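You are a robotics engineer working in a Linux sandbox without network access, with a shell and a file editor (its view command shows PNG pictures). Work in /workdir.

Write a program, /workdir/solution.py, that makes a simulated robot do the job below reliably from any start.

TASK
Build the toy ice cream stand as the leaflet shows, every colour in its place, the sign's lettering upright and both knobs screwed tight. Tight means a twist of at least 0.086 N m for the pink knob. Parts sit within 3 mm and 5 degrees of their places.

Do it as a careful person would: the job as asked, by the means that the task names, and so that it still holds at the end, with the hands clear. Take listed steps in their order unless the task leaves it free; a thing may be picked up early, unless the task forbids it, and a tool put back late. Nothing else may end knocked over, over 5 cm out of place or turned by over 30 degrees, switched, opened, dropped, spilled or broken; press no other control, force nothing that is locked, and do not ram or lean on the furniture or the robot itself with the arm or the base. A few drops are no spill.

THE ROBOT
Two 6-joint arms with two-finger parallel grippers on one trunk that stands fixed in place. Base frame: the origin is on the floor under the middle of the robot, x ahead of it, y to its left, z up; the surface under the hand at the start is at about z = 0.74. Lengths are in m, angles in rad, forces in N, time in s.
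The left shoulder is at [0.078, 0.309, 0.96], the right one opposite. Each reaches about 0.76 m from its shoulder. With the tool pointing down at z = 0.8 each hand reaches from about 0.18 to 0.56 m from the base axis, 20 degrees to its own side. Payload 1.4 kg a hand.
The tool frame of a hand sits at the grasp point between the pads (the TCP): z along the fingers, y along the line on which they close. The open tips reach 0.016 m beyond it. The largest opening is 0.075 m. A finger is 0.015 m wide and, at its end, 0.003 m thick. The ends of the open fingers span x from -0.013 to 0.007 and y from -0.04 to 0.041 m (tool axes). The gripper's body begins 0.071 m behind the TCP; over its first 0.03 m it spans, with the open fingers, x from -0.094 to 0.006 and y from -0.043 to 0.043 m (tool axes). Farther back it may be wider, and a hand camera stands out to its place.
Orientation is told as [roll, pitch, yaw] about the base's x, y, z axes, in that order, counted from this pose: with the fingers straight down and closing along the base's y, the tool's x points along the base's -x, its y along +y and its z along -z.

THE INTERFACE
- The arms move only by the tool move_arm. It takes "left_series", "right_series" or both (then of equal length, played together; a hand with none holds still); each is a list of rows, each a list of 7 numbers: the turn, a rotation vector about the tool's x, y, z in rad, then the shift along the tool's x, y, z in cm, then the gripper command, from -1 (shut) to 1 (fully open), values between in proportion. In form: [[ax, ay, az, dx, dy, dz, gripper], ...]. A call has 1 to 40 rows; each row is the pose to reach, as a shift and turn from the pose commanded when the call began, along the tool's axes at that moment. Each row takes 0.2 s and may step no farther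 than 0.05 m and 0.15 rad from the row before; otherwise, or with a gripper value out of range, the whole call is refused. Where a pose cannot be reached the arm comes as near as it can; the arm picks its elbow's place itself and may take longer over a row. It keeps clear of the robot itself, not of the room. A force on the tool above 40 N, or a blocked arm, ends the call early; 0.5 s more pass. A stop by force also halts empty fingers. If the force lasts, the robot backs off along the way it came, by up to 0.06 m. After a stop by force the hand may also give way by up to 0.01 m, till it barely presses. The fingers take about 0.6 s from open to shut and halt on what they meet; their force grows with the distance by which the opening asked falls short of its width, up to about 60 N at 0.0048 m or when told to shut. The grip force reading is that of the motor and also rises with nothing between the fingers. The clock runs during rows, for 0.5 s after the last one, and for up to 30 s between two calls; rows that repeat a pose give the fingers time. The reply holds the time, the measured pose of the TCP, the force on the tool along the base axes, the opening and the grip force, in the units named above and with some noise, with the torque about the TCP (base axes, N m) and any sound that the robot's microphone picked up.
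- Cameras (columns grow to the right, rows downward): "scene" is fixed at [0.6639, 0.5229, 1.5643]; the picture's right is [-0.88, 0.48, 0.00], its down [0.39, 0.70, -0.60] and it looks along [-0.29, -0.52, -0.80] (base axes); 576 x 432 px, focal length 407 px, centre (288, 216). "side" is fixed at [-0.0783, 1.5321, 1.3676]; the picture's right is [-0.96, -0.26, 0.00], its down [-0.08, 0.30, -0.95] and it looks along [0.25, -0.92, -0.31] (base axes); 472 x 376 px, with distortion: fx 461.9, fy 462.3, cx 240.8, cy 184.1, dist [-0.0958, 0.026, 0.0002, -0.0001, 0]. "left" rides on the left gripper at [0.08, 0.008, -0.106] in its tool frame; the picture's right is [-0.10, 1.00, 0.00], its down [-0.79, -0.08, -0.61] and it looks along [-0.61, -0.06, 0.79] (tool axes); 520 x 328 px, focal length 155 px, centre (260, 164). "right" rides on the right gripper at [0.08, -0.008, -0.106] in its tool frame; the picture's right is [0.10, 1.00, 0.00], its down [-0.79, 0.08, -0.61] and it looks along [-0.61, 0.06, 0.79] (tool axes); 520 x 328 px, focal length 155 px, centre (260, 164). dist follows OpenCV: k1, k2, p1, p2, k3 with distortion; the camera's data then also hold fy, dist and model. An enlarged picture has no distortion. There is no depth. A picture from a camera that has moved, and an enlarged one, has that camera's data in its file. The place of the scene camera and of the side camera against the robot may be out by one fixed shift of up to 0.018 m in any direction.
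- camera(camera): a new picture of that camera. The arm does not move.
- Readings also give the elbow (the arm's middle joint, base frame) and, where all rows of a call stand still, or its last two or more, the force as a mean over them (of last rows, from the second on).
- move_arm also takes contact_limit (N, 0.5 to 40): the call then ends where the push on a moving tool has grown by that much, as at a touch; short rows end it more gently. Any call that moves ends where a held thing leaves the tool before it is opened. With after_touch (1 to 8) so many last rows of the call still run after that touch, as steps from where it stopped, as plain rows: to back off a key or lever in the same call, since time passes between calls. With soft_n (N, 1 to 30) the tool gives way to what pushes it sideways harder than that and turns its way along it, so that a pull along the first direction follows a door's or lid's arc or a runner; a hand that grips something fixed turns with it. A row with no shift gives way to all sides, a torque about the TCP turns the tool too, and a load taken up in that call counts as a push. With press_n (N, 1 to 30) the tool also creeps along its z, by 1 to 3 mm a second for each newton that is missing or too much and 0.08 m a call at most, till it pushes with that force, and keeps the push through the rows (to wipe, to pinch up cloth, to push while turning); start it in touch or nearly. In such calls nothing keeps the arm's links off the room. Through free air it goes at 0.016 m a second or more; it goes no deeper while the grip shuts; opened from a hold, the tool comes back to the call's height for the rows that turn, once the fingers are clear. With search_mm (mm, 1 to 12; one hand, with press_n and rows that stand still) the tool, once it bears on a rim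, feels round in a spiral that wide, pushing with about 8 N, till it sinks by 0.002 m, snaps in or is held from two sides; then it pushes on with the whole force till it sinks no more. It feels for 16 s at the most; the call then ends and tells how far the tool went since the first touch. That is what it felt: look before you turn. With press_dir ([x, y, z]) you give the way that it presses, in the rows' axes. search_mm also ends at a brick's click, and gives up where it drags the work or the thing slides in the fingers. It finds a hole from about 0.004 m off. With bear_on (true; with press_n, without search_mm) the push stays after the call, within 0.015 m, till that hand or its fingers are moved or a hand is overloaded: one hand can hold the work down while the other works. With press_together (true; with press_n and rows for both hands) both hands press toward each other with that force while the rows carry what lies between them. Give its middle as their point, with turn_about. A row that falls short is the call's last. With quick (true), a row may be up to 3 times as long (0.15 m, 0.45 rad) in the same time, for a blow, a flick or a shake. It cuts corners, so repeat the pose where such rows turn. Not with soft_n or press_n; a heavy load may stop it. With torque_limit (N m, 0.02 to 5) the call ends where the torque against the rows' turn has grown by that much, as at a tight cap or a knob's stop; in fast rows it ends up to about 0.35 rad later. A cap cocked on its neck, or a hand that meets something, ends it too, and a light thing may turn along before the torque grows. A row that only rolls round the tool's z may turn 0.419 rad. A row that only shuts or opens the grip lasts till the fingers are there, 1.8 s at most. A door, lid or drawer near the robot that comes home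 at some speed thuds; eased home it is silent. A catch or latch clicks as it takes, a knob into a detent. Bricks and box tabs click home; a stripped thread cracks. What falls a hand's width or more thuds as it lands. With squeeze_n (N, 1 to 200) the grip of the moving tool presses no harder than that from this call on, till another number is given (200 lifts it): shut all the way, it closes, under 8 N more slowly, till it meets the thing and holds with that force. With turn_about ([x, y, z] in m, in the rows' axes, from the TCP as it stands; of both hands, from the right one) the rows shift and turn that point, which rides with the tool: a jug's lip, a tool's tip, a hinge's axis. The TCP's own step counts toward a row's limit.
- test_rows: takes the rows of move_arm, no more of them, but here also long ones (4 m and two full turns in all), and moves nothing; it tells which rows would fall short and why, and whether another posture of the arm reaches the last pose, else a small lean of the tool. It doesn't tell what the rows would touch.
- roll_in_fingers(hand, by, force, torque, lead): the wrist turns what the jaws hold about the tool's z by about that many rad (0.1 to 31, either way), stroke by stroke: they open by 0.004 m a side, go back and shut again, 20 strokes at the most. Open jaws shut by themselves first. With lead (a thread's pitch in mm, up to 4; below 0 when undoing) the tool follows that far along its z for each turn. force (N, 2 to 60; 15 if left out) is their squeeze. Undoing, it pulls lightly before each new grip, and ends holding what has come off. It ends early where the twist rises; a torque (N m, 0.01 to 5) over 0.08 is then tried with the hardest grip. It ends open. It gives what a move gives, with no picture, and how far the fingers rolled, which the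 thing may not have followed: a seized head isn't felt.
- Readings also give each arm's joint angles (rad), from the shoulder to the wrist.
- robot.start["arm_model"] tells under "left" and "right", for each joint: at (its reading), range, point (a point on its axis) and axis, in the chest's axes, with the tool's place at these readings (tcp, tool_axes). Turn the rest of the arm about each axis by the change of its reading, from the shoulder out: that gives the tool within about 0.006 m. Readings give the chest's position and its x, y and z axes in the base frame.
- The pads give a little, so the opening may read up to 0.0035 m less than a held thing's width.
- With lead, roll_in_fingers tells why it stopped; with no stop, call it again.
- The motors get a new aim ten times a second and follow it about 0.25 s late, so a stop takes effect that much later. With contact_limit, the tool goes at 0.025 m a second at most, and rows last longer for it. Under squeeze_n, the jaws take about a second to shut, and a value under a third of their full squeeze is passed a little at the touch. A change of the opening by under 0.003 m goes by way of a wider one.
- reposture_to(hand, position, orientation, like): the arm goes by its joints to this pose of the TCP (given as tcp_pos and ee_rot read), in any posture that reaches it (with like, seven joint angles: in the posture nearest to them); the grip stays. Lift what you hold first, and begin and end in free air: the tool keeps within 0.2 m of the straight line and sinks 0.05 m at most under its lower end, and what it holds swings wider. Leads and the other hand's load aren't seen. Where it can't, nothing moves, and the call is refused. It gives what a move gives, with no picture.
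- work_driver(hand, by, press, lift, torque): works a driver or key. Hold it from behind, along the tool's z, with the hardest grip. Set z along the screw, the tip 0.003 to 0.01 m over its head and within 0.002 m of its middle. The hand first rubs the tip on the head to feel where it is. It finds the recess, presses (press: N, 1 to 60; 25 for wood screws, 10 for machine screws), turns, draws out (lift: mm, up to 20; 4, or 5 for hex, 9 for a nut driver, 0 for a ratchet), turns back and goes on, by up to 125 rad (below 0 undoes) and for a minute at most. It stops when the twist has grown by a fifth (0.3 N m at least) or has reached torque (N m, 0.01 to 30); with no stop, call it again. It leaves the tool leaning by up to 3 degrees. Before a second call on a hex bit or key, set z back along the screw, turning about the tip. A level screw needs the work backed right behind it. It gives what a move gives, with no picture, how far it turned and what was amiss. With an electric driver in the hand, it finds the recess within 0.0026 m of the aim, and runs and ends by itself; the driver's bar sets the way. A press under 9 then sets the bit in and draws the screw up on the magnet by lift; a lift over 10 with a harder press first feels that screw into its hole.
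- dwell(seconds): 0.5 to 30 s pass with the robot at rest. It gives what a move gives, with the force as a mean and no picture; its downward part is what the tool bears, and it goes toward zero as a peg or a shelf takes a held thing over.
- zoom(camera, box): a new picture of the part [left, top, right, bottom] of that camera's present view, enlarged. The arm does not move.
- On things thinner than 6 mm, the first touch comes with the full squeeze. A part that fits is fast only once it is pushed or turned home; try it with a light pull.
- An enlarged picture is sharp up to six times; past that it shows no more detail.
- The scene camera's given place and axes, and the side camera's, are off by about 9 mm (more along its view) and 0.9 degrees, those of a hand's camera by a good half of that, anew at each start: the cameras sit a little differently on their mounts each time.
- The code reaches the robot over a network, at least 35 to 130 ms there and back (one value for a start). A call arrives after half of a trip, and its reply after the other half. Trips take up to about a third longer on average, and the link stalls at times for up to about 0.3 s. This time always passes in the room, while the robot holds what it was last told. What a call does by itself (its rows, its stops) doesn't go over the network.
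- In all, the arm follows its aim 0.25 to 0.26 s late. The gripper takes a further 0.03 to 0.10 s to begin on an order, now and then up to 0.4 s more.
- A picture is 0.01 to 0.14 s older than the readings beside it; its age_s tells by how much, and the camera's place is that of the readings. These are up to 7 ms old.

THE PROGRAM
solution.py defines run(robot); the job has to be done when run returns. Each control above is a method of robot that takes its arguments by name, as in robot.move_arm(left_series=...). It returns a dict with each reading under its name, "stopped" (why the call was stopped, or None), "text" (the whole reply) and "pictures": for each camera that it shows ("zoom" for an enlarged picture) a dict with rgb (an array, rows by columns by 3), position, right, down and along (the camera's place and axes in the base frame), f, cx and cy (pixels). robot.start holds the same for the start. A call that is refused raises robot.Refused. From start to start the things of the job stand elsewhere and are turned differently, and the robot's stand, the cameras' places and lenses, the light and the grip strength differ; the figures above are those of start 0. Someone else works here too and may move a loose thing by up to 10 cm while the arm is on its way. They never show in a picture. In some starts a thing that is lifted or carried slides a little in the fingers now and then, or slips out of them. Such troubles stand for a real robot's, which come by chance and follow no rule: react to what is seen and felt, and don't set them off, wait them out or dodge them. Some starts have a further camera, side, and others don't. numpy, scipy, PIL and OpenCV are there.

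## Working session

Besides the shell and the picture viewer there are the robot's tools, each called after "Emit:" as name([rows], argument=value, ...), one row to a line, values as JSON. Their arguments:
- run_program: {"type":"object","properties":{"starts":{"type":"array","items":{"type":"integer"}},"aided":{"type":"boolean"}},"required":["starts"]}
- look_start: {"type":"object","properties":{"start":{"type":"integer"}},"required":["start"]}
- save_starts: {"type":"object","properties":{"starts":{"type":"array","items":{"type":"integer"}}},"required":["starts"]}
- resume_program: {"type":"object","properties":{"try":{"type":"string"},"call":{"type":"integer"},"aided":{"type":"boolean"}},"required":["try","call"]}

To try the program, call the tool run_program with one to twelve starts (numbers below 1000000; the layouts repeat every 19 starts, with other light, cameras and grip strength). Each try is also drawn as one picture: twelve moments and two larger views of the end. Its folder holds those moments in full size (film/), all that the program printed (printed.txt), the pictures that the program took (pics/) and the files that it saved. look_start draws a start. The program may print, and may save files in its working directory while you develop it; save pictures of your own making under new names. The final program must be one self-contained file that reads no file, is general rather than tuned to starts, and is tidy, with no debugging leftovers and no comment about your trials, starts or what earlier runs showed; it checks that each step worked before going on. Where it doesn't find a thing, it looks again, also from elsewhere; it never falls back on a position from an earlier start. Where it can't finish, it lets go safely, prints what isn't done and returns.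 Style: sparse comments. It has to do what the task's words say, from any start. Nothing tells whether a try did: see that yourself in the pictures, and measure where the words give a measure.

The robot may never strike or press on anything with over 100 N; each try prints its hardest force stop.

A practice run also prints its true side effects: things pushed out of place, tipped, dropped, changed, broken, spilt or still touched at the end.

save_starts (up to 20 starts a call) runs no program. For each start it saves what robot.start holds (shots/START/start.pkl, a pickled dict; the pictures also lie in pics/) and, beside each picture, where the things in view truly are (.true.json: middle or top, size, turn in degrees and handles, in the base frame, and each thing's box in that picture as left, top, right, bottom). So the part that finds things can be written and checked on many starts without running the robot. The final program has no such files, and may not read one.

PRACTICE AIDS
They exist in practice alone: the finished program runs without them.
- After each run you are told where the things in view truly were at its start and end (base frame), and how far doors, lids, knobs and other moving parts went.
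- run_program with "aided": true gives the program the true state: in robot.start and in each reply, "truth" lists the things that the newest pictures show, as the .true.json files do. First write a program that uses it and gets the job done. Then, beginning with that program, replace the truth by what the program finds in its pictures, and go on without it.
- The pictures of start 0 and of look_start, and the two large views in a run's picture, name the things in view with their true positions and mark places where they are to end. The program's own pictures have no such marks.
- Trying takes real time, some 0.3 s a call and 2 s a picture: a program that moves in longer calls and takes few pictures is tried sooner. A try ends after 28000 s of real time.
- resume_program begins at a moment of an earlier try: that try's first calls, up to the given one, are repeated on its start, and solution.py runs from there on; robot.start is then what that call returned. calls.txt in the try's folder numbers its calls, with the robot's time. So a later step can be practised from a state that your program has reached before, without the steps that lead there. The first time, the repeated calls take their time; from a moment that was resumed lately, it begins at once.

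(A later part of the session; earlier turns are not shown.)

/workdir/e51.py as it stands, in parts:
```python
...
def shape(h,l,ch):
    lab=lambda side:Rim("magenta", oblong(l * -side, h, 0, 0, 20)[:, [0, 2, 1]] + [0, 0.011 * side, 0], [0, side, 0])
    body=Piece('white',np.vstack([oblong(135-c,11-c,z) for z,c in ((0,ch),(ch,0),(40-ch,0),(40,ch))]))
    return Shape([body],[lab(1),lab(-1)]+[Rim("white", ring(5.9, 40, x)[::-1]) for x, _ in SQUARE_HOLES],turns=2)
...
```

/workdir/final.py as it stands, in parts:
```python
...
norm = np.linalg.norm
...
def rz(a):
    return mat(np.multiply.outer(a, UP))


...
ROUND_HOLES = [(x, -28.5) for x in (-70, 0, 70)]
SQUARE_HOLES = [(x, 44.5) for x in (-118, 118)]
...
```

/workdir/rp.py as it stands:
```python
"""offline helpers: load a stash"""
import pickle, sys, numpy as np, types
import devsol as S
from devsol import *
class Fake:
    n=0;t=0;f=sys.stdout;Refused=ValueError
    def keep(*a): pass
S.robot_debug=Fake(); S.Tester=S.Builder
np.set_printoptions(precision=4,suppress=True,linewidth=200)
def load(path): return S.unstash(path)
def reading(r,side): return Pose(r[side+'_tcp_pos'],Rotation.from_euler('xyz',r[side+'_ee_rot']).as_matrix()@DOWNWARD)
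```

```bash
cd /workdir; cat ends2.py; ls runs/038_start2115; cat > e62.py <<'E'
import numpy as np
from rp import ROUND_HOLES,SQUARE_HOLES,rz
# counter x y yaw | cone pink brown swirl cone yellow green cherry cone blue purple toffee post post sign
D={2115:"389 -9 91|416 61 419 -79 419 -78 419 -78 417 -8 417 -8 417 -8 417 -8 419 -79 416 61 416 62 416 62 346 -128 341 108 343 -10",
2116:"411 -85 -95|389 -13 389 -12 390 -12 390 -12 377 -152 383 -83 384 -83 384 -82 383 -83 377 -152 377 -152 377 -152 466 29 445 -206 456 -89",
2117:"439 -44 -88|414 -115 409 25 409 25 409 25 409 25 412 -44 412 -44 412 -44 411 -45 414 -115 414 -115 414 -115 488 -160 480 76 485 -42",
2118:"417 -47 -87|390 -48 386 21 385 21 386 21 393 -118 390 -48 389 -48 389 -48 386 21 393 -118 393 -119 393 -119 468 -162 456 74 462 -44",
2119:"469 55 6|402 21 403 21 403 21 403 21 541 34 471 28 471 28 472 27 471 27 541 35 541 35 541 35 582 112 347 88 464 101",
2120:"489 -17 56|552 25 474 -90 474 -90 474 -90 474 -91 513 -33 513 -33 513 -32 513 -33 552 24 553 24 553 25 518 105 387 -90 452 8",
2121:"458 -115 -89|429 -45 428 -45 428 -45 429 -44 432 -185 431 -116 431 -116 431 -116 430 -115 432 -185 432 -184 433 -184 501 4 505 -232 503 -114",
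2122:"444 5 10|517 -11 379 -35 379 -35 380 -35 379 -35 449 -22 449 -22 449 -22 448 -23 518 -11 518 -11 518 -12 552 69 320 29 436 49",
2123:"466 -33 -104|422 -94 455 42 455 42 456 42 439 -26 439 -26 439 -25 439 -25 455 42 423 -94 423 -94 423 -94 481 -159 537 71 509 -44",
2124:"405 -105 -98|387 -32 387 -32 388 -31 387 -32 377 -101 377 -101 378 -101 378 -101 367 -170 367 -170 367 -170 367 -169 466 6 432 -228 449 -111"}
R=np.array(ROUND_HOLES,float);Q=np.array(SQUARE_HOLES,float)
for k,s in D.items():
    c,p=[np.array(x.split(),float) for x in s.split('|')]; p=(p.reshape(-1,2)-c[:2])@rz(np.radians(c[2]))[:2,:2]
    e=[np.linalg.norm(p[i]-R,axis=1).min() if i%4==0 else np.linalg.norm(p[i]-R[i//4]) for i in range(12)]
    print(k,'stacks max %.1f'%max(e),'posts',[round(float(np.linalg.norm(q-Q,axis=1).min()),1) for q in p[12:14]],'sign %.1f'%np.linalg.norm(p[14]-Q.mean(0)))
E
python3 e62.py; python3 ends2.py 038
```

```text
import sys,glob,cv2,json,numpy as np
T=[]
for d in sorted(glob.glob('runs/%s_*'%sys.argv[1])):
    im=cv2.imread(sorted(glob.glob(d+'/film/*.png'))[-1]); k=im.shape[0]/cv2.imread(d+'/pics/000_scene.png').shape[0]
    j=json.load(open(d+'/pics/000_scene.json')); q=np.array([j['right'],j['down'],j['along']])@(np.array([0.45,-0.03,0.86])-j['position'])
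    u=k*j['f']*q[:2]/q[2]+[320,200]; h=k*j['f']*0.23/q[2]; s=195/h
    t=cv2.warpAffine(im,np.array([[s,0,195-s*u[0]],[0,s,195-s*u[1]]]),(390,390),flags=cv2.INTER_CUBIC); cv2.putText(t,d[-4:],(5,380),0,.8,(0,255,255),2); T.append(t)
while len(T)%4: T.append(np.zeros_like(T[0]))
cv2.imwrite('v/b.png',np.vstack([np.hstack(T[i:i+4]) for i in range(0,len(T),4)]))
calls.txt
film
film.png
pics
printed.txt
solution.py
2115 stacks max 0.7 posts [0.6, 1.5] sign 1.5
2116 stacks max 1.5 posts [0.5, 0.4] sign 0.7
2117 stacks max 1.8 posts [0.6, 0.8] sign 1.6
2118 stacks max 1.5 posts [0.6, 1.1] sign 0.9
2119 stacks max 1.8 posts [0.5, 1.1] sign 1.8
2120 stacks max 1.6 posts [0.7, 0.9] sign 0.2
2121 stacks max 2.7 posts [0.6, 0.5] sign 0.6
2122 stacks max 1.1 posts [0.6, 0.7] sign 0.3
2123 stacks max 1.6 posts [0.8, 0.8] sign 0.3
2124 stacks max 1.6 posts [0.6, 0.6] sign 0.2
```

View /workdir/v/b.png

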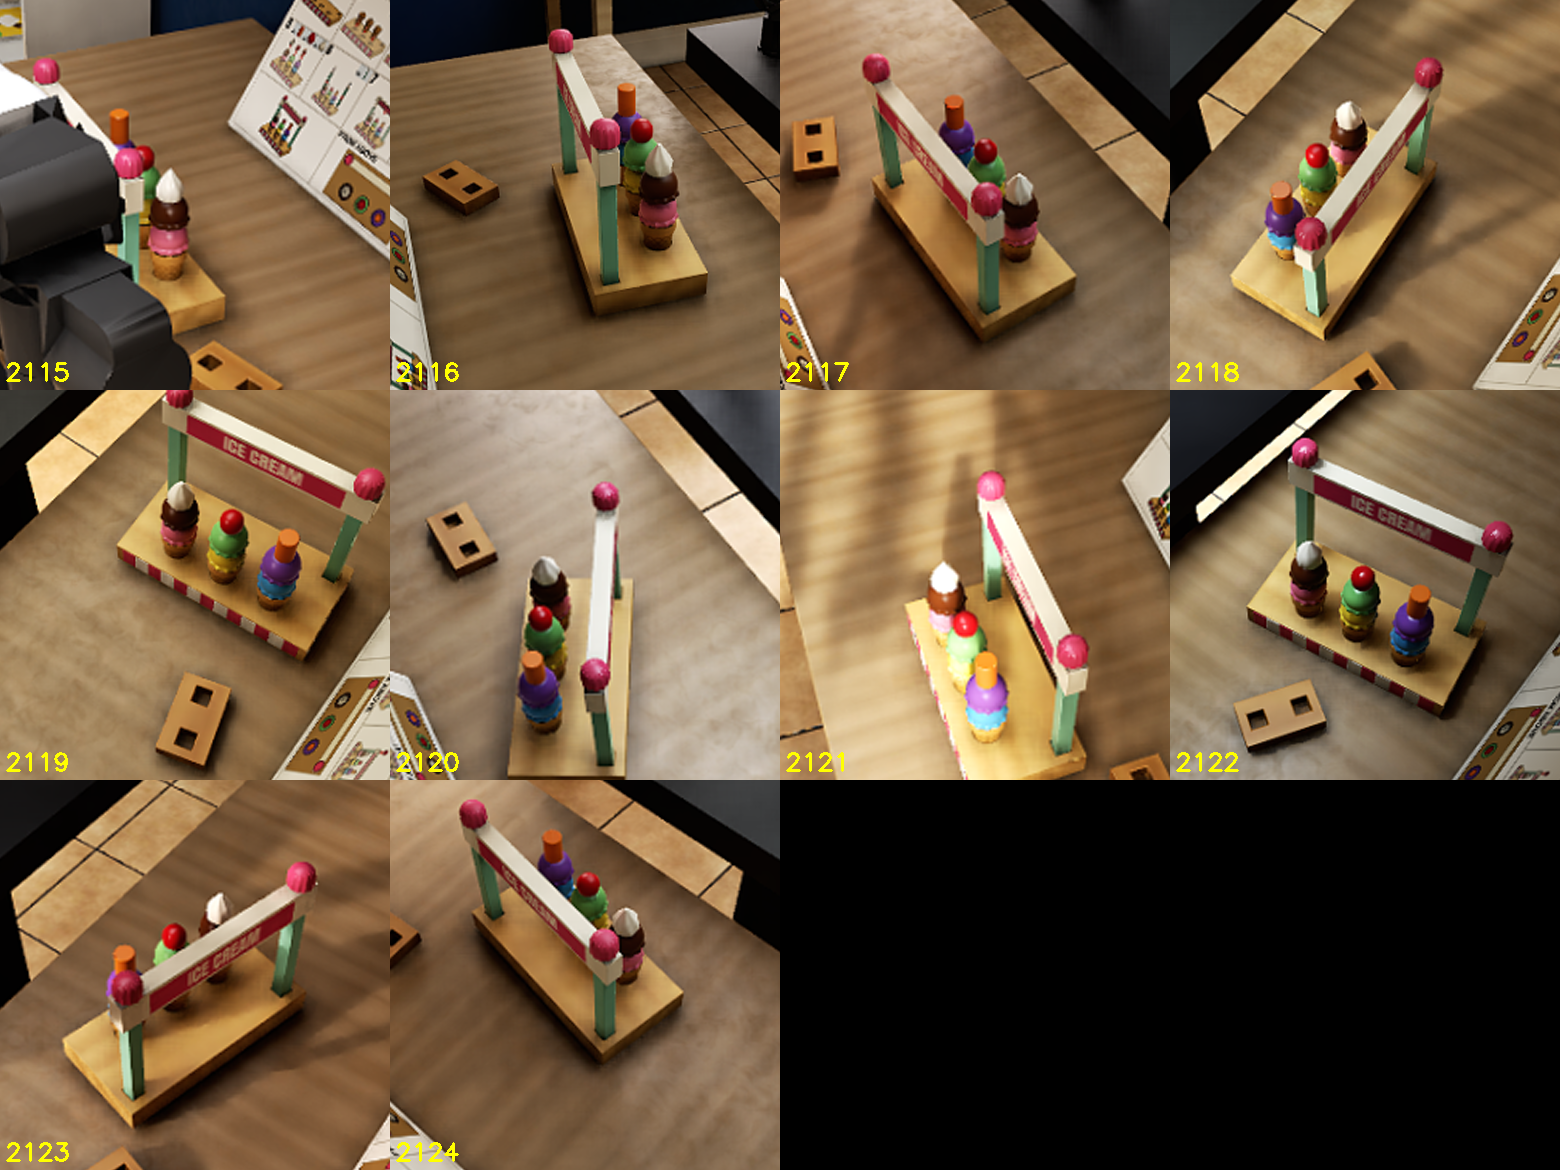

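```bash
cd /workdir; cmp solution.py runs/038_start2115/solution.py && echo same; grep -n "#" solution.py | grep -v "# ---" | cut -c1-170; head -30 solution.py; tail -8 solution.py; python3 - <<'E'
import glob,json,os,numpy as np
for s in (2115,2116,2118,2121,2122,2123):
    d=f'/workdir/runs/038_start{s}'
    L=[l.split() for l in open(d+'/calls.txt') if l[0].isdigit()]
    # long runs of zooms mark a review
    runs=[];n=0
    for l in L:
        if l[3]=='zoom': n+=1
        else:
            if n>=13: runs.append((int(l[0])-n,l[1]))
            n=0
    print(s,runs, len(glob.glob(d+'/pics/*zoom.png')))
print(open('/workdir/runs/038_start2116/pics/'+sorted(os.listdir('/workdir/runs/038_start2116/pics'))[40].replace('png','json')).read()[:600])
E
```

```text
same
149:# hue in degrees, how far it may stray, least and most saturation, least and most brightness
688:# the finger's cross-sections along the tool: z, least and most x, thickness
1490:PAD_YAW = 0.006  # flat sides cannot turn between flat pads
1907:        leeway = 3 if thing.kind == "knob" else 1  # a knob sways with its post, and would pull it out if taken again
"""Builds the toy ice cream stand: cones, scoops, toppings, posts, sign and knobs.

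Everything is measured by fitting the outlines of the known parts to the pictures. The counter
serves as the target that calibrates both arms and the fixed cameras.
"""
from contextlib import contextmanager, suppress
from itertools import islice, product, repeat

import cv2
import numpy as np
from scipy.sparse.csgraph import dijkstra
from scipy.spatial import ConvexHull
from scipy.spatial.transform import Rotation

TABLE = 0.74
UP = np.array([0.0, 0.0, 1.0])
DOWNWARD = np.diag([-1.0, 1.0, -1.0])
SIDES = ("left", "right")
norm = np.linalg.norm


class Trouble(Exception):
    """A step did not work."""


class OutOfReach(Trouble):
    """An arm stopped short of a pose."""


# ---------------------------------------------------------------- geometry
                self.chores = self.chores or [self.tidy_up]
        self.withdraw()
        undone = ", ".join(seat.kind for seat in self.undone())
        print(f"Not done: {undone}." if undone else "The stand is built and both knobs are tight.")


def run(robot):
    Builder(robot).build()
2115 [(11, '21.8')] 351
2116 [(3, '11.5'), (232, '229.0')] 428
2118 [(3, '13.7'), (149, '156.2')] 432
2121 [(3, '14.8'), (247, '340.3'), (510, '636.7'), (1031, '1411.8')] 624
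2122 [(3, '13.4'), (265, '338.6'), (433, '508.1'), (501, '593.0')] 425
2123 [(3, '11.2'), (189, '189.5')] 427
{"position": [0.6471, 0.5977, 1.3292], "right": [-0.9268, 0.3756, 0.0], "down": [0.2212, 0.5459, -0.8081], "along": [-0.3035, -0.749, -0.589], "f": 1397.0, "cx": 310.8, "cy": 75.3, "age_s": 0.055}
```

```bash
cd /workdir; cat > e63.py <<'E'
import glob,json,os,cv2,numpy as np
def pics(s):
    d=f'runs/038_start{s}'
    calls=[int(l.split()[0]) for l in open(d+'/calls.txt') if l[0].isdigit() and 'zoom' in l]
    F=sorted(glob.glob(d+'/pics/*zoom.png'),key=lambda f:int(os.path.basename(f).split('_')[0]))
    return list(zip(calls,F))
def tile(c,f,s):
    im=cv2.imread(f); k=min(312/im.shape[1],220/im.shape[0]); im=cv2.resize(im,None,fx=k,fy=k,interpolation=cv2.INTER_AREA)
    t=np.zeros((220,312,3),np.uint8); t[:im.shape[0],:im.shape[1]]=im[:220,:312]; cv2.putText(t,f'{s}/{c}',(3,16),0,.55,(0,255,255),2); return t
rows=[]
for s,c in ((2116,232),(2118,149),(2121,510),(2122,265),(2122,433),(2122,501),(2123,189)):
    P=pics(s); i=next(k for k,(n,_) in enumerate(P) if n>=c); j=i
    while P[j+1][0]==P[j][0]+1: j+=1
    rows.append(np.hstack([tile(*P[k],s) for k in (i-3,i-2,i-1,j+1,j+2)]))
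cv2.imwrite('v/a.png',np.vstack(rows))
E
python3 e63.py
```

```text
(no output)
```

View /workdir/v/a.png

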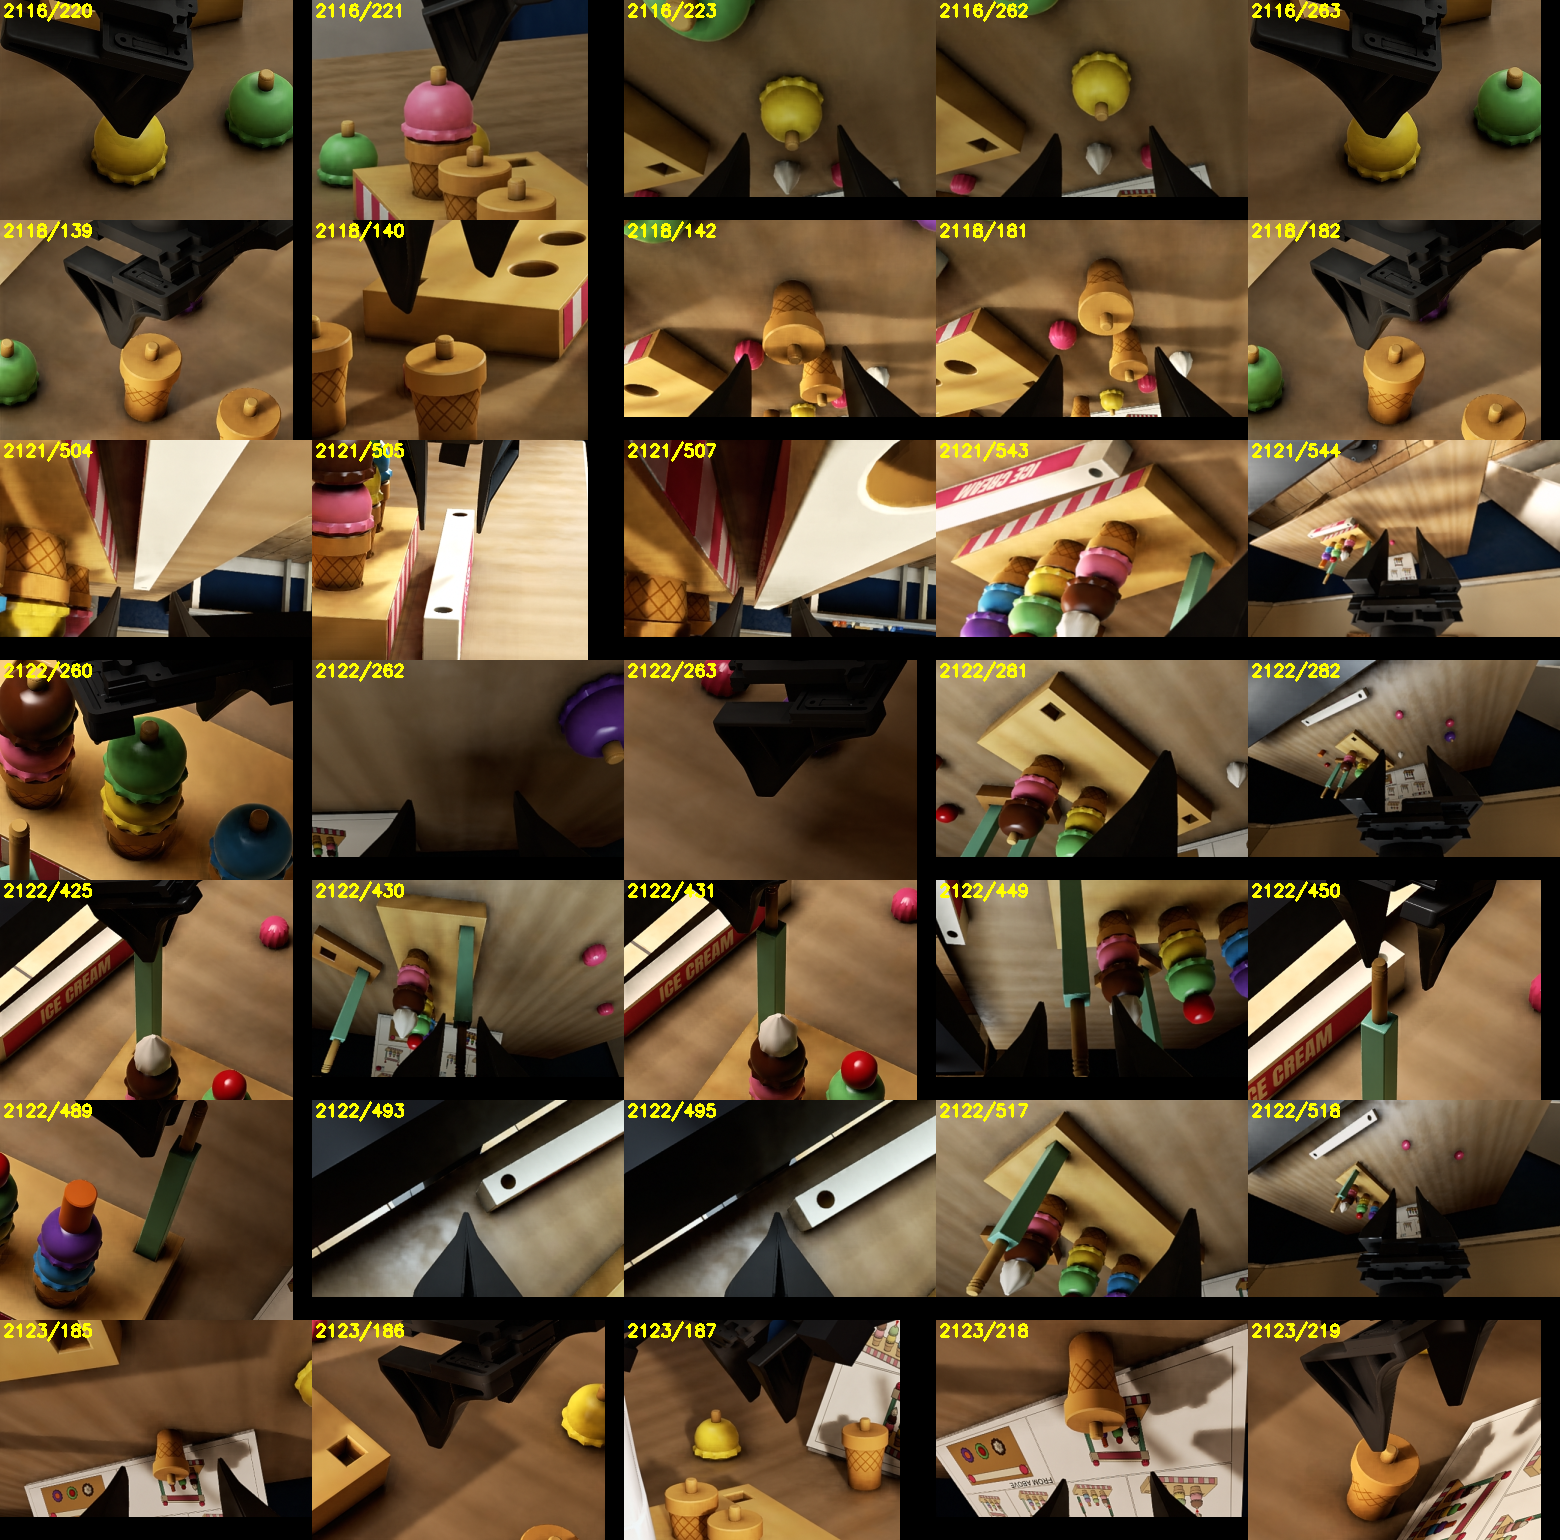

